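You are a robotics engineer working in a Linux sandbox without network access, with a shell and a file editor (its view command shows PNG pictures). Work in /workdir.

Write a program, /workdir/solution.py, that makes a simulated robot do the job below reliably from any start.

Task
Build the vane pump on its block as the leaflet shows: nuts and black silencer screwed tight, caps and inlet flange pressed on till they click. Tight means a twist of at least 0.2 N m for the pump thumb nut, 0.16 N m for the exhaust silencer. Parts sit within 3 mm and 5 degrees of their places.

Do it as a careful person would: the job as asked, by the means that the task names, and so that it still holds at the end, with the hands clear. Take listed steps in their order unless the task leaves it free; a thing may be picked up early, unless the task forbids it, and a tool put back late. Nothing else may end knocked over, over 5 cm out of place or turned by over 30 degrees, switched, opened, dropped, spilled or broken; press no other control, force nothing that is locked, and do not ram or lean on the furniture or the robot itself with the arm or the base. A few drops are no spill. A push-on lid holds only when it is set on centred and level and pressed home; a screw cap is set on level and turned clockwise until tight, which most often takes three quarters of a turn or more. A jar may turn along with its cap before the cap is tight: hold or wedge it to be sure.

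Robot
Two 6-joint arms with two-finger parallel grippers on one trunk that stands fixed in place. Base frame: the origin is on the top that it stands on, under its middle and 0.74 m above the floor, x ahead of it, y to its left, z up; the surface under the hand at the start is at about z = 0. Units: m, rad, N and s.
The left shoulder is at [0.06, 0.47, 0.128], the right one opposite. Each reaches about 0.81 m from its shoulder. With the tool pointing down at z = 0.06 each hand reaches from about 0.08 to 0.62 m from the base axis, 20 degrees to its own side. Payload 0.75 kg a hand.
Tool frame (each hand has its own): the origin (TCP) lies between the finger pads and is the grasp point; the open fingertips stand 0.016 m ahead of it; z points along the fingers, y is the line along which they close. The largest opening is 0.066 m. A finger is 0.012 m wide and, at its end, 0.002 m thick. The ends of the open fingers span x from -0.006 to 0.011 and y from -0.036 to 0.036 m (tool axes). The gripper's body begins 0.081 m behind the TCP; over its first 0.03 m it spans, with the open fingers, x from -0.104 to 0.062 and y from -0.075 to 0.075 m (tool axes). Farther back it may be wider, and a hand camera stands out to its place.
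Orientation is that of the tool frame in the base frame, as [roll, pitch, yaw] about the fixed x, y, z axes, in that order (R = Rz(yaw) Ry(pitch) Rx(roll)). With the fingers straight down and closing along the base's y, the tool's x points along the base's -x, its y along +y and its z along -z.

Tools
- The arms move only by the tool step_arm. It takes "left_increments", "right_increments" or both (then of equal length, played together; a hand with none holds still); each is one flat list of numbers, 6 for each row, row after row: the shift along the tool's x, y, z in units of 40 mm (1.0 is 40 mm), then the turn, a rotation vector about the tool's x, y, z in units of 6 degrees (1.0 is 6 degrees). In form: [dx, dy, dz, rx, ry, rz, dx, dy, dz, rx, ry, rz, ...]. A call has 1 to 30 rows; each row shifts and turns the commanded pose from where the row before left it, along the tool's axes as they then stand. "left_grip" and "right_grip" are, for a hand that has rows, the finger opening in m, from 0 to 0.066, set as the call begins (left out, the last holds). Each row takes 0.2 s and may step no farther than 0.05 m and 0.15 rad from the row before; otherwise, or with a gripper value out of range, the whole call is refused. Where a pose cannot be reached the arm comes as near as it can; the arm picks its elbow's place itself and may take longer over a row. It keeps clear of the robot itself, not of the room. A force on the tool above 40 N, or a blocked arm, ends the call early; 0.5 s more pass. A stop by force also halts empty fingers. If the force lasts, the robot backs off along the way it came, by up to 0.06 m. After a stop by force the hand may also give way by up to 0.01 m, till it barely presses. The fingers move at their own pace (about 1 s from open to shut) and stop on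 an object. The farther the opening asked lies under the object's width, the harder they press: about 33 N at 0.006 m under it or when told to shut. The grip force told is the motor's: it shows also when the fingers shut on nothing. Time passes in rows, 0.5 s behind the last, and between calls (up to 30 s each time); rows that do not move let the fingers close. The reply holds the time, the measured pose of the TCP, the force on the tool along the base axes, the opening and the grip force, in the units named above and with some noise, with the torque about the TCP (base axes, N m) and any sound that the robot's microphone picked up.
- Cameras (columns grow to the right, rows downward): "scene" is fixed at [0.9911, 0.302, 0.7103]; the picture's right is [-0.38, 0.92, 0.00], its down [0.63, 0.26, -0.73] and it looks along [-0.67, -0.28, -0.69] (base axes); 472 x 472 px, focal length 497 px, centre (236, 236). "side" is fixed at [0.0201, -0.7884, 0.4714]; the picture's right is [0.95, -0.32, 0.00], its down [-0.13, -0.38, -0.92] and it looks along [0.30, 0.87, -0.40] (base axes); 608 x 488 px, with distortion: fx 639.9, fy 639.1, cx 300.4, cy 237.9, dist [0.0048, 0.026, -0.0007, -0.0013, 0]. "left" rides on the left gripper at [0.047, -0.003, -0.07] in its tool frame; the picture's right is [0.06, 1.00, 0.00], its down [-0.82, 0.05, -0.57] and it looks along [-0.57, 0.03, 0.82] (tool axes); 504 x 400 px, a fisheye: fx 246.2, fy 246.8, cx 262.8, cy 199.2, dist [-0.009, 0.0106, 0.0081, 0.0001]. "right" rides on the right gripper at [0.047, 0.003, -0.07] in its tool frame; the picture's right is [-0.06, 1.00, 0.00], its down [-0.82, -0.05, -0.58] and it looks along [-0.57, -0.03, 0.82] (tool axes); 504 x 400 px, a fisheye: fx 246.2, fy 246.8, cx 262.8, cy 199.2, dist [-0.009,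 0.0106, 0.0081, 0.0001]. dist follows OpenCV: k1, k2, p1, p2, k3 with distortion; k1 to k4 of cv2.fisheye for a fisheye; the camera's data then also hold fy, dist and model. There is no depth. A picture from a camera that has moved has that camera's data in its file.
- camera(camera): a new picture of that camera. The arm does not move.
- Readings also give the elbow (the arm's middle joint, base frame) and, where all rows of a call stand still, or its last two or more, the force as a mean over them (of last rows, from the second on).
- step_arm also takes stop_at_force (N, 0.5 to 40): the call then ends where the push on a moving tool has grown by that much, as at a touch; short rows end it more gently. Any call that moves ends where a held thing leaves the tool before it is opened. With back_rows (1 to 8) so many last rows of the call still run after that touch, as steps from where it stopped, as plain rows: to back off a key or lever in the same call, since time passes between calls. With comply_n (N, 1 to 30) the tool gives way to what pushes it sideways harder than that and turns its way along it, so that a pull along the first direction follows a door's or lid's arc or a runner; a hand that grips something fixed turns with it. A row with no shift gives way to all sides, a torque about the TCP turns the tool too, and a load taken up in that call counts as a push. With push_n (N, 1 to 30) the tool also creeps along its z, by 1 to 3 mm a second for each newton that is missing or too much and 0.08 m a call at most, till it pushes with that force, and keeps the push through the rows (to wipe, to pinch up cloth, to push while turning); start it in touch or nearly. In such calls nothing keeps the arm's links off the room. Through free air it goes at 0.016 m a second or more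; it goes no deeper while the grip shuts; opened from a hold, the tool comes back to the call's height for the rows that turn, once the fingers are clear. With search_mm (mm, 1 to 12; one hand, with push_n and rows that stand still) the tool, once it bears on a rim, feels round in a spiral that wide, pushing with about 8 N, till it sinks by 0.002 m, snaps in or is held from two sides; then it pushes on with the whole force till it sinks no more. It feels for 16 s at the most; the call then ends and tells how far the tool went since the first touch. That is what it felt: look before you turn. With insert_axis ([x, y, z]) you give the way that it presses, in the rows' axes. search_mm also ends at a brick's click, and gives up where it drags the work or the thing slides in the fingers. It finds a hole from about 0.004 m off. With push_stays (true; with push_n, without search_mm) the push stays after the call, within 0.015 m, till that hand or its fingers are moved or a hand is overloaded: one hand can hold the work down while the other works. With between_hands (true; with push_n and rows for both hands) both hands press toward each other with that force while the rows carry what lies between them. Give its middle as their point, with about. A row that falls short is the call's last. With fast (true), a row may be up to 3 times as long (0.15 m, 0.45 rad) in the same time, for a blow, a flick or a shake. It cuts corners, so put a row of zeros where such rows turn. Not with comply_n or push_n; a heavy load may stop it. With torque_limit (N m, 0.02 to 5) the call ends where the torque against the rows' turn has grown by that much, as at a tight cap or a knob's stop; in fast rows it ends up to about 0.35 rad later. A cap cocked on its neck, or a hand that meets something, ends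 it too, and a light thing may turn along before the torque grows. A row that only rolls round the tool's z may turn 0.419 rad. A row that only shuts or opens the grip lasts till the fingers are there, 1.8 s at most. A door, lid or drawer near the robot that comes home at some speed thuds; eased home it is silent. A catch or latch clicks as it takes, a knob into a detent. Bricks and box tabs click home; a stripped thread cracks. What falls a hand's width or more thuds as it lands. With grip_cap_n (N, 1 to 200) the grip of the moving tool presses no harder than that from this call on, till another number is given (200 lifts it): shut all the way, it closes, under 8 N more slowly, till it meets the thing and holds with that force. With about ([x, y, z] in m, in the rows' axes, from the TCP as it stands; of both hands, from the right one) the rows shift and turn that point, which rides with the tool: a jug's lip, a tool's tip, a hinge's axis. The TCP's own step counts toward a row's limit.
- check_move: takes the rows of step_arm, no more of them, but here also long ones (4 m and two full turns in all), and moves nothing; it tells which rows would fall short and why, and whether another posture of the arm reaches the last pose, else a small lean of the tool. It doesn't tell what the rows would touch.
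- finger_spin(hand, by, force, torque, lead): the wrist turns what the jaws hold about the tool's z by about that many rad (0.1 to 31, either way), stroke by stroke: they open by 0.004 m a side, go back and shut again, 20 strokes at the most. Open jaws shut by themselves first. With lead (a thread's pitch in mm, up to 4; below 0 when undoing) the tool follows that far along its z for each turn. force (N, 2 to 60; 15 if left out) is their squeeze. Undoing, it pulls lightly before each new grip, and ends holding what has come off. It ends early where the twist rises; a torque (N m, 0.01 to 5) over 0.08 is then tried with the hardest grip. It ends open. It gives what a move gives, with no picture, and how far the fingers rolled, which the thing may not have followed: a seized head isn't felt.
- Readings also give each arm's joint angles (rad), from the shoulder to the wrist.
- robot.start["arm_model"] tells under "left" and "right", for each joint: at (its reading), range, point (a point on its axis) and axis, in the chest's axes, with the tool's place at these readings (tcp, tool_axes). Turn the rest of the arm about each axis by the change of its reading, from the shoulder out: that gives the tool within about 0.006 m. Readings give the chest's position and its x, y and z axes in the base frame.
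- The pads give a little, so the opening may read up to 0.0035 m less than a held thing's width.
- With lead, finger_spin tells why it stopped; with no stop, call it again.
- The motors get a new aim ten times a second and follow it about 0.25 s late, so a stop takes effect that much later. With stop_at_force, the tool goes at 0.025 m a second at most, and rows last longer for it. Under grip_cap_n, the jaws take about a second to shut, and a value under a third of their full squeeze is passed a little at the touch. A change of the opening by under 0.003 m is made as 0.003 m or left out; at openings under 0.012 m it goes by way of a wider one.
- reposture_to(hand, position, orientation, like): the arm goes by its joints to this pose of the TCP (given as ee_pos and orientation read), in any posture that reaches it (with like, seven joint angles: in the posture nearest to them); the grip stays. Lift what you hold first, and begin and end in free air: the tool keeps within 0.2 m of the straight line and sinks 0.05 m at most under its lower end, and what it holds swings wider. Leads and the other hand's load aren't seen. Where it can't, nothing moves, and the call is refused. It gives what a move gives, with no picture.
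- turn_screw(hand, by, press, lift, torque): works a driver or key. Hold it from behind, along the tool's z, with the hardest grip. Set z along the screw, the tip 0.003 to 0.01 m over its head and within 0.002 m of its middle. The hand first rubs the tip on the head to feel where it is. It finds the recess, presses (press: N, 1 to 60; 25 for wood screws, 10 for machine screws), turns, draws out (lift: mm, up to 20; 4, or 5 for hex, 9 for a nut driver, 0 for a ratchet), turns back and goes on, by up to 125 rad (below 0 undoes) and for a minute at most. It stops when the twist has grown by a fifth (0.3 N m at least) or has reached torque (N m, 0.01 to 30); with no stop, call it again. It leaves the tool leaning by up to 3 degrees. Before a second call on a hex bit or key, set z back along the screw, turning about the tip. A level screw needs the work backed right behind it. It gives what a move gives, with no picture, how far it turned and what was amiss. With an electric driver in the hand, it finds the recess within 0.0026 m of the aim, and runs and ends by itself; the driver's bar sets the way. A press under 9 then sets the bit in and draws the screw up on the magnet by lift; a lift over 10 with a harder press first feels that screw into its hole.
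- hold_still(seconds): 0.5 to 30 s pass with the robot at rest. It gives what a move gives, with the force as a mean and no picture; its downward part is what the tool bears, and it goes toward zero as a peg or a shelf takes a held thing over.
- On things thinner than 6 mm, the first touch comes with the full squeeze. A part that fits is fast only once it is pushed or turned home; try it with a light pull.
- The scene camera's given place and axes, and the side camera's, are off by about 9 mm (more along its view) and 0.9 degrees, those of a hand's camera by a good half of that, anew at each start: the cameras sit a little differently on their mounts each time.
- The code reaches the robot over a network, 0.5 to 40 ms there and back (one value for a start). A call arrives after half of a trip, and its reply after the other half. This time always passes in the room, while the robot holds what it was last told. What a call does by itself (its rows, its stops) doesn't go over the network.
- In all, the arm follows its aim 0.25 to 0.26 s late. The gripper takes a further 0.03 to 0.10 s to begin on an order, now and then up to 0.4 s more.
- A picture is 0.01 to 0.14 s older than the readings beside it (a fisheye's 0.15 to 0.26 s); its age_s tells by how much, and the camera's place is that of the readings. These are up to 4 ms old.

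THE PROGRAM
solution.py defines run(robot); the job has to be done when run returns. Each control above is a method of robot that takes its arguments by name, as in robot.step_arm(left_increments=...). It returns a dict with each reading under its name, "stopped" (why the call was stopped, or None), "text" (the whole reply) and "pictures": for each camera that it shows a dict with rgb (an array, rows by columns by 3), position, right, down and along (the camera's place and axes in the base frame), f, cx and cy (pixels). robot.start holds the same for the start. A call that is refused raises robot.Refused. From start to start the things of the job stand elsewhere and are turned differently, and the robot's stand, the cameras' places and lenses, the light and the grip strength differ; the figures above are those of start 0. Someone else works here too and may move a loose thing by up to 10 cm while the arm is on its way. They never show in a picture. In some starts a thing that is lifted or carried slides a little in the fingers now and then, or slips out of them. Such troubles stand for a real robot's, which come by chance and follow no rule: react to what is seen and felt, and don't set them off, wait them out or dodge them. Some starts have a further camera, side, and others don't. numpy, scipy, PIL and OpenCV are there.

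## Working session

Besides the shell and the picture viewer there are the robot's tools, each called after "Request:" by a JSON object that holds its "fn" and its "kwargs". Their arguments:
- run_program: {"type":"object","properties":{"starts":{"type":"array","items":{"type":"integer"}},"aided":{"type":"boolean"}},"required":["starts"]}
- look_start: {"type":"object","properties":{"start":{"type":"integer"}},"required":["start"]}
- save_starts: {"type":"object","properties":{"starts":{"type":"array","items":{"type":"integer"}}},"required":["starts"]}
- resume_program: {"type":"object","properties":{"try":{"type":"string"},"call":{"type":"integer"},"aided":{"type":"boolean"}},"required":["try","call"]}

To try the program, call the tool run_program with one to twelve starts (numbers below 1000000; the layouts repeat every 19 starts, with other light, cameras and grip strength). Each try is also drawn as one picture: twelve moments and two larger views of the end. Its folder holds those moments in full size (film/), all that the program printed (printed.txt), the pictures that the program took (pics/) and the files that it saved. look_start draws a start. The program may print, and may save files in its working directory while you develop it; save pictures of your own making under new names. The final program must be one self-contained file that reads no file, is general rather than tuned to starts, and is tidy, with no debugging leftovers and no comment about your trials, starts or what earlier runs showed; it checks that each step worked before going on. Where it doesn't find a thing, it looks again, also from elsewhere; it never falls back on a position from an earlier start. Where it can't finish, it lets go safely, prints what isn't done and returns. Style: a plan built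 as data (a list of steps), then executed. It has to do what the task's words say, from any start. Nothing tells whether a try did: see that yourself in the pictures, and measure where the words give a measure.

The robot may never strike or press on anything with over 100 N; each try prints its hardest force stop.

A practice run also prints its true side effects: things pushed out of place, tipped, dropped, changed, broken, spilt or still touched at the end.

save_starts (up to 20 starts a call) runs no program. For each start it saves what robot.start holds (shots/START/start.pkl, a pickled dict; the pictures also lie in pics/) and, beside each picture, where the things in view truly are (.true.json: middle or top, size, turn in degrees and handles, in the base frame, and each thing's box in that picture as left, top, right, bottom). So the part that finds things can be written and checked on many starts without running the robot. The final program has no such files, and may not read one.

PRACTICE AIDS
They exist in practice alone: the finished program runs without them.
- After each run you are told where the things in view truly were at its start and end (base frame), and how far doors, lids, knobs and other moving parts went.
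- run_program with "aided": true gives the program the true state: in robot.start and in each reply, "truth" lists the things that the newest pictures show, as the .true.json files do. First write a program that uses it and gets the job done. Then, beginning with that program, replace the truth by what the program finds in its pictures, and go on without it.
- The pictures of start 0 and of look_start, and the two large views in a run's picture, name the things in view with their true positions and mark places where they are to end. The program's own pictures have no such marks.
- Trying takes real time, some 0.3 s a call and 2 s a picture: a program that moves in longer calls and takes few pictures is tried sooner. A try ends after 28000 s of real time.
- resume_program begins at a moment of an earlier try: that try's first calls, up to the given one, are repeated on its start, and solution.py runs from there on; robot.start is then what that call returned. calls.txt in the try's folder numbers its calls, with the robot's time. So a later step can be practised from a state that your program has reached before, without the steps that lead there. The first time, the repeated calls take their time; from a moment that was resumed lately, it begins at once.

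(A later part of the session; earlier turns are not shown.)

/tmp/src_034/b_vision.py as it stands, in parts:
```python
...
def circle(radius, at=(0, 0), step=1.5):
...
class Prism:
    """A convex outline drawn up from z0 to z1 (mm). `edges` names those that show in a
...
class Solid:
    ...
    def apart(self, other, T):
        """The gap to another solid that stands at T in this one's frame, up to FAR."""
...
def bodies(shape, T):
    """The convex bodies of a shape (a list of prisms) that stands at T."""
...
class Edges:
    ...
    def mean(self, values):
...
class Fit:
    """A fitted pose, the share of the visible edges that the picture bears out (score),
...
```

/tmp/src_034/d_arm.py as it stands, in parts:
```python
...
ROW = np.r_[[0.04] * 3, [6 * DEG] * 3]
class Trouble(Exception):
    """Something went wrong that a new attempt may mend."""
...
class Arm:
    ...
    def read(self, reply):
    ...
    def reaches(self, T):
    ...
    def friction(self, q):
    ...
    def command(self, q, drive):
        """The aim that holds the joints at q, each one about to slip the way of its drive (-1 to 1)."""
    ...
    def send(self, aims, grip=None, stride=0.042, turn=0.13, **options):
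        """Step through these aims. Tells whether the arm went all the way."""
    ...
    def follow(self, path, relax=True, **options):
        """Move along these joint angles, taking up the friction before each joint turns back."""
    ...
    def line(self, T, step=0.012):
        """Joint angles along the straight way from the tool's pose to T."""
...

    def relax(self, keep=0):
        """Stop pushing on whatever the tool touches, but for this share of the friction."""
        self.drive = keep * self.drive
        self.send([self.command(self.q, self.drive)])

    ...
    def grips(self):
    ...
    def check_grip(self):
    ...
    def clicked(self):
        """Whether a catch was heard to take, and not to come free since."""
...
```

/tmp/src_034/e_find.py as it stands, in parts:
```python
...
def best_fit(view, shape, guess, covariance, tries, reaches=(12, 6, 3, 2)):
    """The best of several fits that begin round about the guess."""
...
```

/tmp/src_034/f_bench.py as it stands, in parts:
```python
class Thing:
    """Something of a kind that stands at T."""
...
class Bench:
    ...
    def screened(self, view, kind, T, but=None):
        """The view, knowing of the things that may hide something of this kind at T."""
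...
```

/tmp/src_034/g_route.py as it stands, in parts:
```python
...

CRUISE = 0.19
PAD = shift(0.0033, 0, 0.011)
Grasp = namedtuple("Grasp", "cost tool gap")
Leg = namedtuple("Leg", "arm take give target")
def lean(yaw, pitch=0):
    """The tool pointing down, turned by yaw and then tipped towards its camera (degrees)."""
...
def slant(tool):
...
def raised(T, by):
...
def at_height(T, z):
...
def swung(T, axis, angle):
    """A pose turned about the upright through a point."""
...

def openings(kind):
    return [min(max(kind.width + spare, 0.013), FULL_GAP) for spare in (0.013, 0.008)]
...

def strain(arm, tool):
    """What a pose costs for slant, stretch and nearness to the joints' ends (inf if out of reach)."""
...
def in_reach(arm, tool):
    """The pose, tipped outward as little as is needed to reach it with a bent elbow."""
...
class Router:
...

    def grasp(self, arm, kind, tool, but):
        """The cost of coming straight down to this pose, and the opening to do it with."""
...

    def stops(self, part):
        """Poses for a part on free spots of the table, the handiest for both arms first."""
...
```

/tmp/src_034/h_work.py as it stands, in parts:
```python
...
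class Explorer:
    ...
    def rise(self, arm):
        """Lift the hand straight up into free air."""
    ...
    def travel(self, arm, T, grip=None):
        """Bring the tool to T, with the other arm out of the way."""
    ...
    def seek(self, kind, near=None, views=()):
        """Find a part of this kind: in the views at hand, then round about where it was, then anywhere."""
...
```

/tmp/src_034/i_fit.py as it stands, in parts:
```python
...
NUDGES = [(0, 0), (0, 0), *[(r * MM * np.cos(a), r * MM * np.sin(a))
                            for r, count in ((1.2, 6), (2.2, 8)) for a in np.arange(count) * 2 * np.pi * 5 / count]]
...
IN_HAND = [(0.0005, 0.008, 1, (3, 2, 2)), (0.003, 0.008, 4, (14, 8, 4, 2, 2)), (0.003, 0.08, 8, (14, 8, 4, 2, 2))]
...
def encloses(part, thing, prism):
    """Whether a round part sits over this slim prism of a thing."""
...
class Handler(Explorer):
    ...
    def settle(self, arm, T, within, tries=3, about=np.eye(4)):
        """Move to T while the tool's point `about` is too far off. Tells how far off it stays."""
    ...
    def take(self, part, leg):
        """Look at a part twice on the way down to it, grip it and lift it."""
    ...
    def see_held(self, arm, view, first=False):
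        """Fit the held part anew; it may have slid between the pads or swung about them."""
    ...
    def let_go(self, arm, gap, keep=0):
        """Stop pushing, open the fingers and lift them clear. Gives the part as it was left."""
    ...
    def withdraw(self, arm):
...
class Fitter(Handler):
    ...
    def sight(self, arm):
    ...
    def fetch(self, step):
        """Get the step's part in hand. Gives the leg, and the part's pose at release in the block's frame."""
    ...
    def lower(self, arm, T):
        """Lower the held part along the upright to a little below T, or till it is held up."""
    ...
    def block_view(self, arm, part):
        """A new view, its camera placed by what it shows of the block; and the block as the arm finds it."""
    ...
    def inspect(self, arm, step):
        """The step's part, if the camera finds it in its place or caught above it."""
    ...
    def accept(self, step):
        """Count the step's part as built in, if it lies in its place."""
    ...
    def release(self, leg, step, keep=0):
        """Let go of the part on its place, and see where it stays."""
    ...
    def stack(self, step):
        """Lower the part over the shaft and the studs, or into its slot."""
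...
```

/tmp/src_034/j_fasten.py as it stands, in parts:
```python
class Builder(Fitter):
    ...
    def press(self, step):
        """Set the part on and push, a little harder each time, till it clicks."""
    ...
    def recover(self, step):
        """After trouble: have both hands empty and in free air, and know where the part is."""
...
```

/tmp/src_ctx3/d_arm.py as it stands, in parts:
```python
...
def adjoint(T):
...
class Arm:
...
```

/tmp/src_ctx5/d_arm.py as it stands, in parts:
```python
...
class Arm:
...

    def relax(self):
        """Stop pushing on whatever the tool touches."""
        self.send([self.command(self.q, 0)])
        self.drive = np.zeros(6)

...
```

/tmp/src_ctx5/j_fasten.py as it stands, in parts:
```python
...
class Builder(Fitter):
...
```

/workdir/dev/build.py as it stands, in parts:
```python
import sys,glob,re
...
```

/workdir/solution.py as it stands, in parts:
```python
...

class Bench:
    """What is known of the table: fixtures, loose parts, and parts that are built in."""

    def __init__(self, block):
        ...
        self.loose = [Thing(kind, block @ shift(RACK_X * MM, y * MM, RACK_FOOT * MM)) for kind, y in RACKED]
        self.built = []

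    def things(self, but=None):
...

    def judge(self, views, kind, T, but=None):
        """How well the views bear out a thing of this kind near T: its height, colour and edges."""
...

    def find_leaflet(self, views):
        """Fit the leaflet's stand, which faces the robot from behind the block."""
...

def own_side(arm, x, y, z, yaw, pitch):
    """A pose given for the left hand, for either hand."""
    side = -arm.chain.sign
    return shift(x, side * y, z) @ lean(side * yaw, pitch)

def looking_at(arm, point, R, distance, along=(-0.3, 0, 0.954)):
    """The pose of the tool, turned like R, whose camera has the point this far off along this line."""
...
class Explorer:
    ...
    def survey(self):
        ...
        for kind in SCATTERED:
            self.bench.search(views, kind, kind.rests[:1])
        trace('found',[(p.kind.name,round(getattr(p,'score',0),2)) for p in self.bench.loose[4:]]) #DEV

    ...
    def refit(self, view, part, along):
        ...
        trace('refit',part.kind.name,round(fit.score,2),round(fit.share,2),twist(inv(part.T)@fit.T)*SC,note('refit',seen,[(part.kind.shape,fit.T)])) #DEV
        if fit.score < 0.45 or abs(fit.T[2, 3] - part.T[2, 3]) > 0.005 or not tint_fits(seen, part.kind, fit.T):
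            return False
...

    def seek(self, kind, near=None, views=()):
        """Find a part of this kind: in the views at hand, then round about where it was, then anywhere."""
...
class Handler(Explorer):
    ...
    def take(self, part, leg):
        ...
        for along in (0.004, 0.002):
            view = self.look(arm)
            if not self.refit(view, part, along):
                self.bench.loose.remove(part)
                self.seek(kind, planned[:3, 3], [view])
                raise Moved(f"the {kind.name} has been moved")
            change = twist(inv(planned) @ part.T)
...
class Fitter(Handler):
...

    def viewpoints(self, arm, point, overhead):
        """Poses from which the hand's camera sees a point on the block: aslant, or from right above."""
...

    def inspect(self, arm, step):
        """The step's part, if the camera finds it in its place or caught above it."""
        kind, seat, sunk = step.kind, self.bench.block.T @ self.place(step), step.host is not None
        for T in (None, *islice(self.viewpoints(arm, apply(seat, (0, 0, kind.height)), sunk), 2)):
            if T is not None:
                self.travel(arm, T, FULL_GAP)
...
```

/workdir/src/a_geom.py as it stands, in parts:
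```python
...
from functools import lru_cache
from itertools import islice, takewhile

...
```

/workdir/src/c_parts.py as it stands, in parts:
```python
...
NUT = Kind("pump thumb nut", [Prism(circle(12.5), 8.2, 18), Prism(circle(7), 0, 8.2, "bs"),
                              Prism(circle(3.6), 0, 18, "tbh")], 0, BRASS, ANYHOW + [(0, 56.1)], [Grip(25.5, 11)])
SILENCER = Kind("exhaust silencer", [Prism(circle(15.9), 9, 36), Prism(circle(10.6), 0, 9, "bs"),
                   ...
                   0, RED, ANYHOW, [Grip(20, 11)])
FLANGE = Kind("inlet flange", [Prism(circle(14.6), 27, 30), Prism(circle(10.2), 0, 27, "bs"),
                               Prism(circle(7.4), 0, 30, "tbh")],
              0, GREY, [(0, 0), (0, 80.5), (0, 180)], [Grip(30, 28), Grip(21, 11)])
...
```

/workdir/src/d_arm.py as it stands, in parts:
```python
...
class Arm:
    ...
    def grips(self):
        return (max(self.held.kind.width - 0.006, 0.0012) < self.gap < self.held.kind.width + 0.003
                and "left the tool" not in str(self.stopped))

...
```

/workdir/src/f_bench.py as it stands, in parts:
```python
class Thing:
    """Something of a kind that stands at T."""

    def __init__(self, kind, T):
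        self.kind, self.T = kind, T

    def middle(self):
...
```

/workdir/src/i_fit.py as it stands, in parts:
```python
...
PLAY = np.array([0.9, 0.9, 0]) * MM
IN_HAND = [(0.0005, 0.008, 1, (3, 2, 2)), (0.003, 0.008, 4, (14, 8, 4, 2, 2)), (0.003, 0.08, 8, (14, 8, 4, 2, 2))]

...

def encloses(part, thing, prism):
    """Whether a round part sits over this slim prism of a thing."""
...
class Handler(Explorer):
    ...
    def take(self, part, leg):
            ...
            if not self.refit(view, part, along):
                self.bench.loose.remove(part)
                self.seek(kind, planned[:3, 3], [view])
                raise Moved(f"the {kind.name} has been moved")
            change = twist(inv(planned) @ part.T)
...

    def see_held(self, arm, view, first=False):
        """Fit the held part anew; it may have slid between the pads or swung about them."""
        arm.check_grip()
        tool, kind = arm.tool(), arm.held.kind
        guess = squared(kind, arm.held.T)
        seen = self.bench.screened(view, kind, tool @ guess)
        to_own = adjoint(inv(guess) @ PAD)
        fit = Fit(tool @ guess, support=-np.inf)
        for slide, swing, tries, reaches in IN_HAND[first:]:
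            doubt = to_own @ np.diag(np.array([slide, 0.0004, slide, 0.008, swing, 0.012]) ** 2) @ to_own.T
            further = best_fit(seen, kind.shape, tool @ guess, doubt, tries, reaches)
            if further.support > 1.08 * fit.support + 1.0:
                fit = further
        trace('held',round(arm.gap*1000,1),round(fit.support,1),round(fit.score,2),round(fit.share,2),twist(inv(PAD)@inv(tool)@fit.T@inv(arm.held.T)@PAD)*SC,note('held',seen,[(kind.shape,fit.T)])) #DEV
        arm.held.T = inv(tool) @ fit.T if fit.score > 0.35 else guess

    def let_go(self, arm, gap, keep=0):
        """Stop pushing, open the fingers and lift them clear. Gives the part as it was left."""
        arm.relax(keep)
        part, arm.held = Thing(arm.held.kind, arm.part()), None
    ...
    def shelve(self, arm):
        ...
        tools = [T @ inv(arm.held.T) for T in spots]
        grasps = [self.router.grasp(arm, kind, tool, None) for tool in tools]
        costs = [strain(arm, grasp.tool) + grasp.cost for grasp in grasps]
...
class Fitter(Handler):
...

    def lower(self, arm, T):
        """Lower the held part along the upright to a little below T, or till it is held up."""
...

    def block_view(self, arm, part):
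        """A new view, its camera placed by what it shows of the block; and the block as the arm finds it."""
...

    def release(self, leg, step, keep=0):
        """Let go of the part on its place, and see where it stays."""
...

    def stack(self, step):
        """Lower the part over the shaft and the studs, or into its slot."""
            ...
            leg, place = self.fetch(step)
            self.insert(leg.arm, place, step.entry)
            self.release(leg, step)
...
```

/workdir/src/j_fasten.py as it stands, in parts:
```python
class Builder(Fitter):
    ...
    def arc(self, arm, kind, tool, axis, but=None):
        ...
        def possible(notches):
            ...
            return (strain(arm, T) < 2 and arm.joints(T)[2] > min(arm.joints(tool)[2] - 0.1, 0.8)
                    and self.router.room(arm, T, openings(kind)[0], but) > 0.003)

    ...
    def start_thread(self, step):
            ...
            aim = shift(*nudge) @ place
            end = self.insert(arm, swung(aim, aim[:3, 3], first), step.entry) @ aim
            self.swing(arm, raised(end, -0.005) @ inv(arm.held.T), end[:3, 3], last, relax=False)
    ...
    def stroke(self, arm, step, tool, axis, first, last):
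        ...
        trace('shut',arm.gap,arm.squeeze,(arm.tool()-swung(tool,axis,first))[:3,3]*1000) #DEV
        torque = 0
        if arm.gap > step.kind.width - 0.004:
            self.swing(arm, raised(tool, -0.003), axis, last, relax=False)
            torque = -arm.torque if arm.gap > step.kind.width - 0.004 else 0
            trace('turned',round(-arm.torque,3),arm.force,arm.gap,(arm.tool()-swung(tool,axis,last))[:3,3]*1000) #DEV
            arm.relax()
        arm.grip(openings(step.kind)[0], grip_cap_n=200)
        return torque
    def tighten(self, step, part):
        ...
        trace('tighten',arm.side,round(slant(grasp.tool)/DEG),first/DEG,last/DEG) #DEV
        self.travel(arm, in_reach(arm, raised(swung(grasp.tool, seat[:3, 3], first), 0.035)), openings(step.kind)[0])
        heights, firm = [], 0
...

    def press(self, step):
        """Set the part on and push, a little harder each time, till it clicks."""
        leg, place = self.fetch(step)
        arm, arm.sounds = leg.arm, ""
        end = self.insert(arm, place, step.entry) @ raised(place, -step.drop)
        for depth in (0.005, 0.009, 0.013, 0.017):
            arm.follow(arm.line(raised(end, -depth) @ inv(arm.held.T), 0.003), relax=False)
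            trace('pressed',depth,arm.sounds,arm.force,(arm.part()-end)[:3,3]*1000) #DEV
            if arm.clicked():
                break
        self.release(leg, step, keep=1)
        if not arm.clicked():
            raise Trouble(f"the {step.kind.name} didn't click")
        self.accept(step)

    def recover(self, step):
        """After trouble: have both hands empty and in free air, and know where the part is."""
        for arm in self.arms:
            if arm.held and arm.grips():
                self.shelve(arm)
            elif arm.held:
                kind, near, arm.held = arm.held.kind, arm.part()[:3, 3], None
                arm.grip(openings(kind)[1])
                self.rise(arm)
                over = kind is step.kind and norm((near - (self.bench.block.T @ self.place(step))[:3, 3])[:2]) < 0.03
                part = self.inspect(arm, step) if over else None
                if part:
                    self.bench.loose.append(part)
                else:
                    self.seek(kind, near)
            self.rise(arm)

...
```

```bash
cd /workdir && python3 - <<'E'
exec(open('/workdir/dev/ed.py').read())
sub('c_parts','''[Prism(circle(14.6), 27, 30), Prism(circle(10.2), 0, 27, "bs"),
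                               Prism(circle(7.4), 0, 30, "tbh")],''','''[Prism(circle(14.6), 27, 30, "t"), Prism(circle(14.6), 27, 27, "b"),
                               Prism(circle(10.2), 0, 27, "bs"), Prism(circle(7.4), 0, 30, "tbh")],''')
sub('c_parts','Prism(circle(3.6), 0, 18, "tbh")','Prism(circle(4), 0, 18, "tbh")')
sub('d_arm','''        return (max(self.held.kind.width - 0.006, 0.0012) < self.gap < self.held.kind.width + 0.003
                and "left the tool" not in str(self.stopped))''','''        width = self.held.grip.width
        return max(width - 0.006, 0.0012) < self.gap < width + 0.003 and "left the tool" not in str(self.stopped)''')
sub('f_bench','''    """Something of a kind that stands at T."""

    def __init__(self, kind, T):
        self.kind, self.T = kind, T
''','''    """Something of a kind that stands at T, or is held there with a grip."""

    def __init__(self, kind, T, grip=None):
        self.kind, self.T, self.grip = kind, T, grip
''')
sub('g_route','"cost tool gap")','"cost tool grip gap")')
span('g_route','def openings(','def strain(','''def tips(tool):
    return apply(tool, FINGER_CORNERS[0][:4] * MM)


@lru_cache(None)
def holds(kind):
    """The grips of a part with the poses of the tool in its frame. In each, the fingertips
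    stay off the table however the part may lie."""
    found = []
    upwards = [np.array([0, 0, 1.0])] + [rest[2, :3] * (s, s, 1) for rest in kind.rests for s in (1, -1)]
    for grip in kind.grips:
        for yaw, pitch in product(grip.sides, np.r_[-4, 4, np.arange(-180, 180, 7.5)]):
            G = shift(z=grip.height) @ lean(yaw, pitch) @ inv(PAD) @ shift(-grip.aside)
            for up in upwards:
                if abs(up @ G[:3, 1]) < 0.1 and up @ G[:3, 2] < -np.cos(STEEPEST * DEG):
                    heights = kind.solid.points @ up
                    lowest = heights.min() + min(2.5 * MM, np.ptp(heights) / 3)
                    G = shift(*up * max(lowest - (tips(G) @ up).min(), 0)) @ G
            if hand(round(grip.width / MM) + 3).apart(kind.solid, inv(G)) > 0:
                found.append((grip, G))
    return found


''')
sub('g_route','CRUISE = 0.19\n','CRUISE = 0.19\nSTEEPEST = 58\n')
sub('a_geom','from itertools import islice, takewhile','from itertools import islice, product, takewhile')
span('g_route','    def grasp(','    def stops(','''    def grasp(self, arm, grip, tool, but):
        """The cost of coming straight down to this pose, and the opening to do it with."""
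        above = [raised(tool, 0.02), in_reach(arm, raised(tool, 0.05)), in_reach(arm, at_height(tool, CRUISE))]
        best = Grasp(np.inf, tool, grip, 0)
        if not all(arm.reaches(T) for T in above) or not arm.reaches(raised(tool, 0.025)):
            return best
        worry = sum(weight for other, T, weight in self.barred
                    if other is arm and norm(twist(inv(T) @ tool) / ROW) < 1.5)
        shut = self.room(arm, tool, grip.width, but)
        for extra, gap in zip((0, 0.15), grip.openings) if shut > MM else ():
            room = min(shut, self.room(arm, tool, gap, but))
            if room > MM:
                room = min(room, *(self.room(arm, T, gap, but) for T in above))
            if room > MM and worry + extra + (2.5 * MM / room) ** 2 < best.cost:
                best = Grasp(worry + extra + (2.5 * MM / room) ** 2, tool, grip, gap)
            if best.cost < 0.3:
                break
        return best

    def options(self, kind, T, but=None, steepest=STEEPEST):
        """For each arm and hold, the best grasp of a part at T."""
        spins = [turn_z(a) for a in np.arange(0, 6.28, kind.period or 15 * DEG)]
        found = {}
        for index, (grip, G) in enumerate(holds(kind)):
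            if grip is not kind.grips[0] and steepest < STEEPEST:
                continue
            tools = [tool for tool in (T @ spin @ G for spin in spins)
                     if abs(tool[2, 1]) < (0.6 if kind.period else 0.15) and slant(tool) < steepest * DEG]
            for arm in self.arms:
                best = Grasp(8.0, None, grip, 0)
                costs = [strain(arm, tool) + 0.4 * (slant(tool) / (steepest * DEG)) ** 2 + 8 * tool[2, 1] ** 2
                         for tool in tools]
                for cost, tool in sorted(zip(costs, tools), key=lambda pair: pair[0]):
                    if cost + 0.05 > best.cost:
                        break
                    grasp = self.grasp(arm, grip, tool, but)
                    best = min(best, grasp._replace(cost=cost + grasp.cost), key=lambda grasp: grasp.cost)
                if best.tool is not None:
                    found[arm, index] = best
        return found

''')
E
sed -n '/def stops/,/def leg/p' src/g_route.py; cat dev/r3.py dev/par.sh; cat dev/sv8.py
```

```text
    def stops(self, part):
        """Poses for a part on free spots of the table, the handiest for both arms first."""
        kind, spots = part.kind, []
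        probe = Solid([Prism(circle(kind.solid.radius / MM + 25, step=6), 0, 60)])
        grid = [(x, y) for x in np.arange(0.12, 0.5, 0.02) for y in np.arange(-0.4, 0.41, 0.02)]
        for spot in sorted(grid, key=lambda spot: np.hypot(spot[0] - SHOULDER[0], abs(spot[1]) + SHOULDER[1])):
            if (len(spots) < 8 and all(norm(np.subtract(spot, other)) > 0.09 for other in spots)
                    and self.bench.room(probe, shift(*spot), part) > 0):
                spots.append(spot)
        rests = [kind.rest(np.eye(4))] + [rest for rest in kind.rests
                                          if abs(rest[2, 2]) < 0.9 and part.T[2, 2] < 0.9]
        return [shift(*spot) @ turn_z(yaw) @ rest for spot in spots for rest in rests
                for yaw in np.arange(0, (kind.period or 0.1) if rest[2, 2] > 0.9 else 6.28, 45 * DEG)]

    def leg(self, taking, giving, target):
exec(open('/workdir/dev/sv.py').read())
import time
def trace(*a): pass
def bench_of(S):
    K=kinds(); B,V=cached(S); L=[Thing(K[n],T) for n,T in pickle.load(open(f'/workdir/dev/bench_{S}.pkl','rb'))]
    b=Bench(B); b.fixtures=[b.block]+L[1:5]; b.loose=L[5:]; return b
def show(l): return f"{l.arm.side[0]}{slant(l.take.tool)/DEG:.0f}/{slant(l.give.tool)/DEG:.0f}({l.take.cost:.1f},{l.give.cost:.1f})"
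for S in map(int,sys.argv[1:]):
    r,log=survey(S); F=Builder(r); F.bench=b=bench_of(S); F.router=R=Router(b,F.arms); out=[]; t=time.time(); n=0
    for s in PLAN:
        k=s.kind; seat=b.block.T@F.place(s); T=raised(seat,s.drop); p=min((p for p in b.loose if p.kind is k),key=lambda p:norm(p.T[:3,3]-T[:3,3]))
        legs=R.route(p,T,s.steepest); pre=''
        if legs is None:
            o,l=R.aside(p)
            if o: o.T=l.target; pre='ASIDE '+o.kind.name; legs=R.route(p,T,s.steepest)
        n+=len(legs or [])
        if not legs or len(legs)>3 or pre or max(l.take.cost+l.give.cost for l in legs)>2: out.append(k.name.split()[0][:2]+k.name.split()[-1][:3]+':'+pre+('>'.join(map(show,legs)) if legs else 'NONE'))
        p.T=seat
        if s.torque and legs:
            a=F.arc(legs[-1].arm,k,legs[-1].give.tool,seat[:3,3],p)
            o=[(arm,g,*F.arc(arm,k,g.tool,seat[:3,3],p)) for (arm,_),g in R.options(k,seat,p,s.steepest).items()]
            arm,g,f,l=min(o,key=lambda w:w[1].cost+1/(0.01+w[2]-w[3])); out.append(f'[{(a[0]-a[1])/DEG:.0f} {arm.side[0]}{slant(g.tool)/DEG:.0f} {(f-l)/DEG:.0f} q3={arm.joints(g.tool)[2]:.2f}]')
        b.loose.remove(p); b.build_in(p)
    print(S%19,round(time.time()-t),n,' '.join(out),flush=True)
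#!/bin/bash
export OMP_NUM_THREADS=1 OPENBLAS_NUM_THREADS=1
python3 $1 100 101 102 103 104 105 106 107 108 109 > /tmp/a.txt 2>&1 &
python3 $1 110 111 112 113 114 115 116 117 118 > /tmp/b.txt 2>&1; wait; cat /tmp/a.txt /tmp/b.txt
exec(open('/workdir/dev/sv.py').read())
import time
for S in map(int,sys.argv[1:]):
    B,V=cached(S); rx,ry=rack(S%19); W=B@inv(shift(rx-RACK_X*MM,ry)); b=Bench(B); t=time.time()
    sc=b.find_leaflet(V); t1=time.time(); out=[]
    TP=[(k,W@T) for k,T in true_parts(S)]
    for k in SCATTERED:
        p=b.search(V,k,k.rests[:1])
        if p is None: out.append('MISS '+k.name); continue
        T=min((T for kk,T in TP if kk is k),key=lambda T:norm(T[:3,3]-p.T[:3,3])); d=norm(T[:3,3]-p.T[:3,3])
        a=abs(wrap(yaw_of(inv(T)@p.T),k.period)) if k.period else tilt_of(inv(T)@p.T)
        if d>0.004 or a>0.06: out.append(f'BAD {k.name} {d*1000:.0f} {a*57:.0f}')
    print(S,'leaflet',round(sc,2),(twist(inv(B)@b.fixtures[-1].T)*SC)[[0,1,5]].round(),round(t1-t,1),round(time.time()-t1,1),out,np.round([p.score for p in b.loose[4:]],2),flush=True)
    pickle.dump([(t.kind.name,t.T) for t in b.things()],open(f'/workdir/dev/bench_{S}.pkl','wb'))
```

```bash
cd /workdir && python3 - <<'E'
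exec(open('/workdir/dev/ed.py').read())
span('i_fit','IN_HAND = ','def encloses(','''IN_HAND = [(0.0005, 0.0005, 0.008, 1), (0.0007, 0.004, 0.02, 4), (0.003, 0.003, 0.008, 4), (0.002, 0.003, 0.08, 6),
           (0.002, 0.003, 0.3, 10)]


def squared(part):
    """A held part's pose in the tool's frame, once the closing pads have centred it and lined it up."""
    T, flat = part.T, part.kind.period and len(part.grip.sides) <= 2
    middle = apply(T, (0, 0, part.grip.height))
    across = np.eye(3)[np.argmax(np.abs(T[1, :2]))] * T[1, :3] if flat else T[1, :3] * [1, 1, 0]
    return pose(middle * [1, 0, 1], turn_between(T[:3, :3] @ unit(across), (0, 1, 0))) @ shift(*-middle) @ T


''')
sub('i_fit','''        self.bench.loose.remove(part)
        arm.held = Thing(kind, inv(arm.tool()) @ part.T)
''','''        if apply(part.T, kind.solid.points)[:, 2].max() - tips(part.T @ G)[:, 2].min() < 0.0045:
            arm.follow(arm.line(raised(part.T @ G, -0.005), 0.002), relax=False)
        self.bench.loose.remove(part)
        arm.held = Thing(kind, inv(arm.tool()) @ part.T, leg.take.grip)
''')
span('i_fit','    def see_held(','    def let_go(','''    def see_held(self, arm, view, first=False):
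        """Fit the held part anew. It may have slid between the pads, most likely downward, or swung about them."""
        arm.check_grip()
        tool, kind, guess = arm.tool(), arm.held.kind, squared(arm.held)
        seen = copy.copy(view)
        seen.screens = bodies(fingers(round(arm.held.grip.width / MM) + 2.6), tool)
        seen = self.bench.screened(seen, kind, tool @ guess)
        to_own = adjoint(inv(guess) @ PAD @ turn_y(np.arctan2(-tool[2, 0], -tool[2, 2])))
        fit = Fit(tool @ guess, support=-np.inf)
        for aside, down, swing, tries in IN_HAND[2 * first:]:
            doubt = to_own @ np.diag(np.array([aside, 0.0004, down, 0.008, swing, 0.012]) ** 2) @ to_own.T
            further = best_fit(seen, kind.shape, tool @ guess, doubt, tries, (14, 8, 4, 2, 2) if tries > 1 else (3, 2, 2))
            if further.support > 1.08 * fit.support + 0.7:
                fit = further
        trace('held',round(arm.gap*1000,1),round(fit.support,1),round(fit.score,2),round(fit.share,2),twist(inv(PAD)@inv(tool)@fit.T@inv(arm.held.T)@PAD)*SC,note('held',seen,[(kind.shape,fit.T)])) #DEV
        arm.held.T = inv(tool) @ fit.T if fit.score > 0.35 else guess

''')
sub('i_fit','self.router.grasp(arm, kind, tool, None)','self.router.grasp(arm, arm.held.grip, tool, None)')
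span('i_fit','    def lower(','    def block_view(','''    def lower(self, arm, T, entry):
        """Lower the held part, in short steps near the entry's height, to a little below T or till it is held up."""
        goal = z = arm.part()[2, 3]
        while goal > T[2, 3] - 0.005 and z - goal < 0.0045:
            goal = max(goal - (0.003 if goal > entry - 0.01 else 0.008), T[2, 3] - 0.005)
            if not arm.follow(arm.line(at_height(T, goal) @ inv(arm.held.T), 0.003), relax=False):
                break
            z = arm.part()[2, 3]
            trace('lower',round(goal*1000),(arm.part()-at_height(T,goal))[:3,3]*1000,arm.force) #DEV

    def insert(self, arm, step, place):
        """Lower the held part to its place, lifting it and shifting it a little when it catches.
        A vane is lifted above the shaft, which else hides it from the camera."""
        def over(block, z):
            return block @ at_height(place, z) @ inv(arm.held.T)

        hover = step.entry + 0.004
        for count, nudge in enumerate(NUDGES):
            if step.host or not count:
                self.travel(arm, in_reach(arm, over(self.bench.block.T, SHAFT_TOP * MM if step.host else hover + 0.012)))
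                block = self.sight(arm)
                if self.router.room(arm, over(self.bench.block.T, place[2, 3]), arm.held.grip.width) < -0.001:
                    raise Trouble(f"the {step.kind.name} has slid too far in the fingers")
                self.move(arm, over(block, hover + 0.004), 0.008)
                self.settle(arm, over(block, hover), 0.001, 2, arm.held.T)
            aim = self.sight(arm) @ shift(*nudge)
            self.settle(arm, over(aim, hover), 0.0008, 2, arm.held.T)
            self.lower(arm, aim @ place, step.entry)
            block = self.sight(arm)
            now = inv(block) @ arm.part()
            trace('INSERTED',twist(inv(place)@now)*SC) #DEV
            if now[2, 3] - place[2, 3] < 0.003:
                return block
            hover = hover if step.host else now[2, 3] + 0.004
            self.move(arm, over(block, hover), 0.003)
        raise Trouble(f"the {step.kind.name} won't go in")

''')
sub('i_fit','self.insert(leg.arm, place, step.entry)','self.insert(leg.arm, step, place)')
span('i_fit','    def release(','    def stack(','''    def release(self, leg, step):
        """Let go of the part on its place, and see where it stays."""
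        self.let_go(leg.arm, leg.give.gap)
        return self.look_after(leg.arm, step)

    def look_after(self, arm, step):
        """Look for the step's part on its place, else round about; from now on it counts as loose."""
        part = self.inspect(arm, step)
        if part is None:
            return self.seek(step.kind, (self.bench.block.T @ self.place(step))[:3, 3])
        self.bench.loose.append(part)
        return part

''')
sub('i_fit','''    def let_go(self, arm, gap, keep=0):''','''    def let_go(self, arm, gap):''')
sub('i_fit','arm.relax(keep)','arm.relax()')
sub('d_arm','''    def relax(self, keep=0):
        """Stop pushing on whatever the tool touches, but for this share of the friction."""
        self.drive = keep * self.drive
        self.send([self.command(self.q, self.drive)])''','''    def relax(self):
        """Stop pushing on whatever the tool touches."""
        self.drive = np.zeros(6)
        self.send([self.command(self.q, 0)])''')
sub('j_fasten','openings(kind)[0], but)','kind.grips[0].openings[0], but)')
sub('j_fasten','self.insert(arm, swung(aim, aim[:3, 3], first), step.entry)','self.insert(arm, step, swung(aim, aim[:3, 3], first))')
sub('j_fasten','''        torque = 0
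        if arm.gap > step.kind.width - 0.004:''','''        torque, grip = 0, step.kind.grips[0]
        if arm.gap > grip.width - 0.004:''')
sub('j_fasten','if arm.gap > step.kind.width - 0.004 else 0','if arm.gap > grip.width - 0.004 else 0')
sub('j_fasten','arm.grip(openings(step.kind)[0], grip_cap_n=200)','arm.grip(grip.openings[0], grip_cap_n=200)')
sub('j_fasten','0.035)), openings(step.kind)[0])','0.035)), grasp.grip.openings[0])')
span('j_fasten','    def press(','    def recover(','''    def press(self, step):
        """Set the part on, and push on its top with the fingertips, a little harder each time, till it clicks."""
        leg, place = self.fetch(step)
        arm, arm.sounds = leg.arm, ""
        end = self.insert(arm, step, place) @ raised(place, -step.drop)
        tool = end @ inv(arm.held.T)
        self.let_go(arm, leg.give.gap)
        arm.grip(leg.give.grip.width - 0.011)
        tool = shift(*apply(end, (0, 0, step.kind.height)) - tips(tool).mean(0)) @ tool
        self.settle(arm, raised(tool, step.drop + 0.004), 0.001, 2)
        for depth in np.arange(0, 0.021, 0.004):
            if arm.clicked() or not arm.follow(arm.line(raised(tool, -depth), 0.003), relax=False):
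                break
            trace('pressed',depth,arm.sounds,arm.force,(arm.tool()-tool)[:3,3]*1000) #DEV
        arm.relax()
        self.withdraw(arm)
        arm.grip(FULL_GAP)
        self.look_after(arm, step)
        if not arm.clicked():
            raise Trouble(f"the {step.kind.name} didn't click")
        self.accept(step)

''')
sub('j_fasten','''                kind, near, arm.held = arm.held.kind, arm.part()[:3, 3], None
                arm.grip(openings(kind)[1])
                self.rise(arm)
                over = kind is step.kind and norm((near - (self.bench.block.T @ self.place(step))[:3, 3])[:2]) < 0.03
                part = self.inspect(arm, step) if over else None
                if part:
                    self.bench.loose.append(part)
                else:
                    self.seek(kind, near)
''','''                lost, near, arm.held = arm.held, arm.part()[:3, 3], None
                arm.grip(lost.grip.openings[1])
                self.rise(arm)
                seat = self.bench.block.T @ self.place(step)
                if lost.kind is step.kind and norm((near - seat[:3, 3])[:2]) < 0.03:
                    self.look_after(arm, step)
                else:
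                    self.seek(lost.kind, near)
''')
E
grep -n "def grip" -A8 src/d_arm.py
```

```text
199:    def grip(self, gap, **options):
200-        """Set the fingers' opening (0 to squeeze), and wait for them."""
201-        for _ in range(3):
202-            self.send([self.aim] * 2, grip=gap, **options)
203-            if self.gap > gap - 0.003 if gap else self.squeeze > 10:
204-                break
205-
206-    def relax(self):
207-        """Stop pushing on whatever the tool touches."""
--
224:    def grips(self):
225-        width = self.held.grip.width
226-        return max(width - 0.006, 0.0012) < self.gap < width + 0.003 and "left the tool" not in str(self.stopped)
227-
228-    def check_grip(self):
229-        if self.held and not self.grips():
230-            raise Trouble(f"the {self.held.kind.name} isn't between the fingers")
231-
232-    def clicked(self):
```

```bash
cd /workdir && python3 - <<'E'
exec(open('/workdir/dev/ed.py').read())
sub('d_arm','if self.gap > gap - 0.003 if gap else','if abs(self.gap - gap) < 0.003 if gap else')
sub('f_bench','''class Bench:
''','''def weigh(views, kind, T, along, up, tilt, turn):
    """Fit a part to all views at once. Each view scores on its own, as its camera may be a little off."""
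    T = fit_shape(views, kind.shape, T, table_spread(T, along, up, tilt, turn), (8, 5, 3, 2)).T
    fits = [fit_shape([view], kind.shape, T, table_spread(T, 0.0012, 0.0006, 0.005, 0.01), (2, 2)) for view in views[:5]]
    return Fit(T, np.mean([fit.score for fit in fits]), sum(fit.support for fit in fits))


def merit(fit):
    return fit.score ** 3 * fit.support


class Bench:
''')
sub('f_bench','''        self.built = []
''','''        self.built, self.ruled_out = [], []
''')
span('f_bench','    def judge(','    def find_leaflet(','''    def judge(self, views, kind, T):
        """How well the views bear out a thing of this kind near T: its height, colour and edges."""
        views = self.showing(views, kind, T)[:8]
        free = weigh(views, kind, T, 0.01, 0.01, 0.005, 0.06) if views else None
        if (not views or abs(free.T[2, 3] - T[2, 3]) > 0.006 or self.taken(apply(free.T, [kind.solid.middle]))
                or np.mean([tint_fits(view, kind, free.T) for view in views[:4]]) < 0.5):
            return Fit(T)
        free.T = fit_shape(views, kind.shape, T, table_spread(T, 0.01, 0.0005, 0.005, 0.06), (3, 2), free.T).T
        return free

    def lifted(self, view, kind, T, highest):
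        """T, slid toward the camera till it lies on the known things and not in them; None if that is too far."""
        ray = view.T[:3, 3] - T[:3, 3]
        places = (shift(*ray * rise / ray[2]) @ T for rise in np.arange(0, highest + MM, 0.003))
        return next((T for T in places if self.room(kind.solid, T) > (-0.003 if highest else -0.008)), None)

    def candidates(self, view, kind, rest, highest):
        """Places in a view that look like a part lying this way, on the table or on something low."""
        if view.chart is None:
            foot = view.on_level(view.centre - (0, 0.3 * view.focal[1]), 0)
            view.chart = Chart(view, view.T[:3, 3] + np.clip(foot - view.T[:3, 3], -0.2, 0.2),
                               np.clip(2 * view.T[2, 3], 0.3, 0.7), np.clip(view.T[2, 3] / 150, 0.001, 0.0022))
        upright = abs(rest[2, 2]) > 0.9
        turns = [0, 90, 180, 270] if not upright else [0, 180] if kind.period > np.pi else [0]
        matches = view.chart.matches(kind.shape, rest, kind.period if upright else 2 * np.pi, 40)
        places = (self.lifted(view, kind, T, highest) for _, T in matches if tint_fits(view, kind, T))
        places = (T for T in places if T is not None and self.showing([view], kind, T)
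                  and not any(thing.kind is kind and norm(thing.middle() - Thing(kind, T).middle()) < 0.012
                              for thing in self.ruled_out))
        for place in islice(places, 6 if highest else 4):
            seen = self.screened(view, kind, place)
            for T in (place @ inv(rest) @ turn_z(turn * DEG) @ rest for turn in turns):
                fit = fit_shape([seen], kind.shape, T, table_spread(T, 0.005, 0.001, 0.005, 0.15), (7, 4, 2))
                if fit.score > 0.4 and tint_fits(seen, kind, fit.T):
                    yield fit.T

    def search(self, views, kind, fallen=False):
        """The best fit of a further part of this kind. A fallen one may lie any way, and on other things."""
        best = Fit(None)
        for view, rest in product(views, kind.rests if fallen else kind.rests[:1]):
            fits = [self.judge(views, kind, T) for T in self.candidates(view, kind, rest, 0.04 * fallen)]
            best = max([best, *(fit for fit in fits if fit.score > (0.42 if fallen else 0.5))], key=merit)
            if best.score > 0.68:
                break
        return best

    def identify(self, views, part):
        """How a part lies, from close views: of all ways to rest on the table, else at any height and slant."""
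        kind, middle = part.kind, part.middle()
        views = [self.screened(view, kind, part.T, part) for view in views]
        ways = [turn_z(yaw) @ rest for rest in kind.rests
                for yaw in np.arange(0, (kind.period or 0.1) if abs(rest[2, 2]) > 0.9 else 6.28, 20 * DEG)]
        best = max((weigh(views, kind, shift(*middle[:2]) @ T, 0.005, 0.0006, 0.005, 0.2) for T in ways), key=merit)
        if best.score < 0.72:
            ways = [shift(*middle - apply(T, kind.solid.middle)) @ T for T in ways]
            free = max((weigh(views, kind, T, 0.005, 0.005, 0.25, 0.2) for T in ways), key=merit)
            best = free if merit(free) > 1.5 * merit(best) else best
        return best

''')
sub('h_work','''            self.bench.search(views, kind, kind.rests[:1])
''','''            fit = self.bench.search(views, kind)
            if fit.score:
                self.bench.loose.append(Thing(kind, fit.T))
                self.bench.loose[-1].score=fit.score #DEV
''')
sub('h_work','if fit.score < 0.45 or abs(','if fit.score < 0.33 or abs(')
span('h_work','    def seek(',None,'''    def viewpoints(self, arm, point, distance, turns, along=ASLANT):
        """Poses, turned by these yaws and pitches, from which the hand's camera can look at a point."""
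        for yaw, pitch in turns:
            T = looking_at(arm, point, lean(-arm.chain.sign * yaw, pitch), distance, along)
            if strain(arm, T) < 1.5 and self.router.room(arm, T, FULL_GAP) > 0.015:
                yield T

    def views_of(self, point, distance):
        """Views of a point from all round, by the nearer arm first."""
        for arm in sorted(self.arms, key=lambda arm: norm(arm.chain.shoulder - point)):
            for T in self.viewpoints(arm, point, distance, ALL_SIDES):
                self.travel(arm, T, FULL_GAP)
                yield self.look(arm)

    def confirm(self, part):
        """Look closely at what seems to be a part, and take it as a loose one if it is."""
        self.bench.loose.append(part)
        views = list(islice(self.views_of(part.middle(), 0.17), 3))
        fit = self.bench.identify(views, part) if views else Fit(part.T)
        trace('confirm',part.kind.name,len(views),round(fit.score,2),round(fit.support),Thing(part.kind,fit.T).middle()*1000,fit.T[2,:3],[note('confirm',self.bench.screened(v,part.kind,fit.T,part),[(part.kind.shape,fit.T)]) for v in views]) #DEV
        self.bench.loose.remove(part)
        if (fit.score < 0.5 or self.bench.taken(apply(fit.T, [part.kind.solid.middle]))
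                or np.mean([tint_fits(view, part.kind, fit.T) for view in views]) < 0.5):
            self.bench.ruled_out.append(part)
            return False
        part.T = fit.T
        self.bench.loose.append(part)
        return True

    def seek(self, kind, near=None):
        """Find a part of this kind: round about where it was, then anywhere."""
        def batches():
            nearby = self.views_of(near * [1, 1, 0], 0.28) if near is not None else iter(())
            yield from iter(lambda: list(islice(nearby, 2)), [])
            yield [arm.view(picture, q) for arm, q, picture in self.tour() + self.close_ups()]

        views, self.bench.ruled_out = [], []
        for batch in batches():
            views = batch + views
            for _ in range(2):
                fit = self.bench.search(views, kind, fallen=True)
                trace('seek',kind.name,len(views),round(fit.score,2),fit.score and Thing(kind,fit.T).middle()*1000,[note('seek',v,[(kind.shape,fit.T)] if fit.score else []) for v in batch[:2]]) #DEV
                if not fit.score:
                    break
                if self.confirm(Thing(kind, fit.T)):
                    return self.bench.loose[-1]
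        raise Trouble(f"no {kind.name} was found")
''')
sub('h_work','''def looking_at(arm, point, R, distance, along=(-0.3, 0, 0.954)):''','''def looking_at(arm, point, R, distance, along=ASLANT):''')
sub('h_work','''

def own_side(''','''ALL_SIDES = [(0, 10), (-60, 15), (60, 15), (-120, 10), (120, 10), (180, 0), (0, 35), (-30, 35), (30, 35)]
ASLANT, PLUMB = (-0.3, 0, 0.954), (0, 0, 1)


def own_side(''')
span('i_fit','    def viewpoints(','    def inspect(','')
sub('i_fit','''        for T in (None, *islice(self.viewpoints(arm, apply(seat, (0, 0, kind.height)), sunk), 2)):
''','''        top = apply(seat, (0, 0, kind.height))
        others = (self.viewpoints(arm, top, 0.17, [(yaw, 0) for yaw, _ in ALL_SIDES], PLUMB) if sunk
                  else self.viewpoints(arm, top, 0.17, ALL_SIDES))
        for T in (None, *islice(others, 2)):
''')
sub('i_fit','''            view = self.look(arm)
            if not self.refit(view, part, along):
                self.bench.loose.remove(part)
                self.seek(kind, planned[:3, 3], [view])
''','''            if not self.refit(self.look(arm), part, along):
                self.bench.loose.remove(part)
                self.seek(kind, planned[:3, 3])
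''')
E
cat > dev/drop.py <<'E'


def truth_of(kind):
    ROBOT[0].camera(camera='scene')
    return [(t.get('middle'),t.get('turn')) if isinstance(t,dict) else t for t in (ROBOT[0].truth or []) if kind.name in str(t)]
def run(robot):
    robot=ROBOT[0]=Counting(robot)
    F=Builder(robot); F.survey()
    rng=np.random.default_rng(int(abs(robot.start['left_ee_pos'][0])*1e6))
    order=[s for s in PLAN if s.kind.period<4]+[PLAN[4],PLAN[6]]
    order=order[1:3]+order[4:]+[order[0],order[3]]
    for step in order:
        checkpoint(F,robot); trace('=====',step,robot.t)
        target=F.bench.block.T@shift(PAD_X*MM,0,0.13) if step.host else F.bench.block.T@raised(step.place,step.drop)
        dropped=False; res='FAIL'
        for attempt in range(5):
            try:
                if attempt: F.recover(step)
                if not dropped:
                    if step.host:
                        racked=[p for p in F.bench.loose if p.kind is step.kind and abs(p.T[2,3]-0.004)<0.002 and p.T[2,2]>0.9]
                        part=racked[0]
                    else: part=[p for p in F.bench.loose if p.kind is step.kind][0]
                    leg=F.router.route(part,target,step.steepest)[0]; F.take(part,leg); arm=leg.arm
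                    path=F.way(arm,in_reach(arm,at_height(target,0.14)@inv(arm.held.T)))
                    F.go(arm,path[:int(rng.integers(3,7))])
                    trace('DROP from',arm.part()[:3,3]*1000); dropped=True
                    arm.send([arm.aim]*2,grip=min(arm.held.grip.width+0.006,0.066)); arm.grip(0)
                    trace('TRUTH',truth_of(step.kind)); lost=set(map(id,F.bench.loose))
                    arm.check_grip()
                keep=[p for p in F.bench.loose if p.kind is step.kind and id(p) in lost]
                new=[p for p in F.bench.loose if p.kind is step.kind and id(p) not in lost] or [F.seek(step.kind)]
                for p in keep: F.bench.loose.remove(p); F.bench.fixtures.append(p)
                try: leg,end=F.bring(step.kind,target,step.steepest)
                finally:
                    for p in keep: F.bench.fixtures.remove(p); F.bench.loose.append(p)
                F.shelve(leg.arm); trace('TRUTH',truth_of(step.kind)); res='ok'; break
            except (Trouble,robot.Refused) as e:
                trace('TROUBLE',e); res+=' / '+str(e)[:40]
        print(step.kind.name,attempt,res)
    F.finish()
E
dev/mk.sh ,dev/drop.py; python3 -m pyflakes solution.py 2>/dev/null | head; cat shots/100/pics/*scene*.true.json | head -c 600
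```

```text
2114 linescat: 'shots/100/pics/*scene*.true.json': No such file or directory
```

```bash
cd /workdir && sed -i 's/p=b.search(V,k,k.rests\[:1\])/f=b.search(V,k); p=Thing(k,f.T) if f.score else None/; s/if p is None: out.append(.MISS .+k.name); continue/&\n        p.score=f.score; b.loose.append(p)/' dev/sv8.py && time dev/par.sh dev/sv8.py
```

```text
100 leaflet 0.61 [213. 101.  -3.] 0.6 17.7 [] [0.84 0.7  0.81 0.84 0.75 0.81 0.79 0.89 0.85 0.81 0.82 0.85]
101 leaflet 0.49 [217. -55.  -2.] 0.5 13.1 [] [0.73 0.81 0.81 0.85 0.76 0.8  0.74 0.69 0.71 0.81 0.83 0.72]
102 leaflet 0.53 [226. -18.   3.] 0.6 20.2 [] [0.73 0.68 0.89 0.87 0.85 0.73 0.79 0.64 0.86 0.81 0.8  0.81]
103 leaflet 0.64 [209. -14.   2.] 0.6 12.5 [] [0.82 0.76 0.86 0.86 0.89 0.86 0.81 0.81 0.79 0.81 0.84 0.82]
104 leaflet 0.63 [202. -38.  -3.] 0.5 30.0 [] [0.57 0.77 0.82 0.85 0.64 0.86 0.7  0.57 0.81 0.86 0.84 0.81]
105 leaflet 0.56 [214. -43.   4.] 0.6 21.3 ['BAD exhaust silencer 28 90'] [0.82 0.69 0.84 0.87 0.8  0.86 0.71 0.88 0.72 0.83 0.84 0.84]
106 leaflet 0.53 [231.  -7.   0.] 0.5 20.2 [] [0.67 0.73 0.86 0.86 0.73 0.7  0.77 0.69 0.77 0.85 0.8  0.85]
107 leaflet 0.5 [207.  71.   4.] 0.6 12.1 [] [0.69 0.69 0.84 0.81 0.69 0.74 0.7  0.63 0.72 0.81 0.83 0.74]
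108 leaflet 0.52 [211.  61.   4.] 0.5 26.8 [] [0.58 0.81 0.81 0.84 0.82 0.76 0.72 0.73 0.82 0.79 0.75 0.81]
109 leaflet 0.6 [210. -33.   4.] 0.7 14.8 [] [0.85 0.81 0.8  0.76 0.76 0.81 0.85 0.71 0.82 0.8  0.83 0.79]
110 leaflet 0.48 [215.  10.  -5.] 0.5 16.6 [] [0.9  0.74 0.86 0.86 0.82 0.86 0.85 0.73 0.82 0.81 0.86 0.82]
111 leaflet 0.56 [223.   1.   1.] 0.5 12.7 [] [0.72 0.74 0.83 0.79 0.86 0.79 0.77 0.75 0.79 0.76 0.85 0.85]
112 leaflet 0.61 [219.  12.   0.] 0.6 25.4 [] [0.73 0.69 0.81 0.86 0.68 0.74 0.67 0.72 0.77 0.84 0.8  0.76]
113 leaflet 0.58 [195. -15.  -2.] 0.5 15.0 [] [0.73 0.81 0.87 0.87 0.72 0.81 0.74 0.92 0.76 0.86 0.78 0.84]
114 leaflet 0.63 [231. -38.  -0.] 0.5 13.8 [] [0.88 0.85 0.89 0.88 0.89 0.76 0.73 0.96 0.85 0.84 0.85 0.83]
115 leaflet 0.57 [200. -14.   1.] 0.6 25.3 [] [0.78 0.76 0.86 0.77 0.8  0.77 0.67 0.71 0.85 0.74 0.81 0.82]
116 leaflet 0.58 [216. -16.   2.] 0.5 12.6 [] [0.8  0.69 0.84 0.78 0.79 0.82 0.73 0.73 0.82 0.81 0.86 0.81]
117 leaflet 0.59 [204.   5.  -1.] 0.6 29.2 [] [0.68 0.65 0.8  0.78 0.69 0.79 0.67 0.73 0.69 0.78 0.82 0.78]
118 leaflet 0.52 [194.   1.   4.] 0.5 13.2 [] [0.87 0.75 0.82 0.81 0.79 0.82 0.82 0.68 0.75 0.84 0.84 0.76]
real	3m15.430s
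user	5m47.706s
sys	0m13.163s
```

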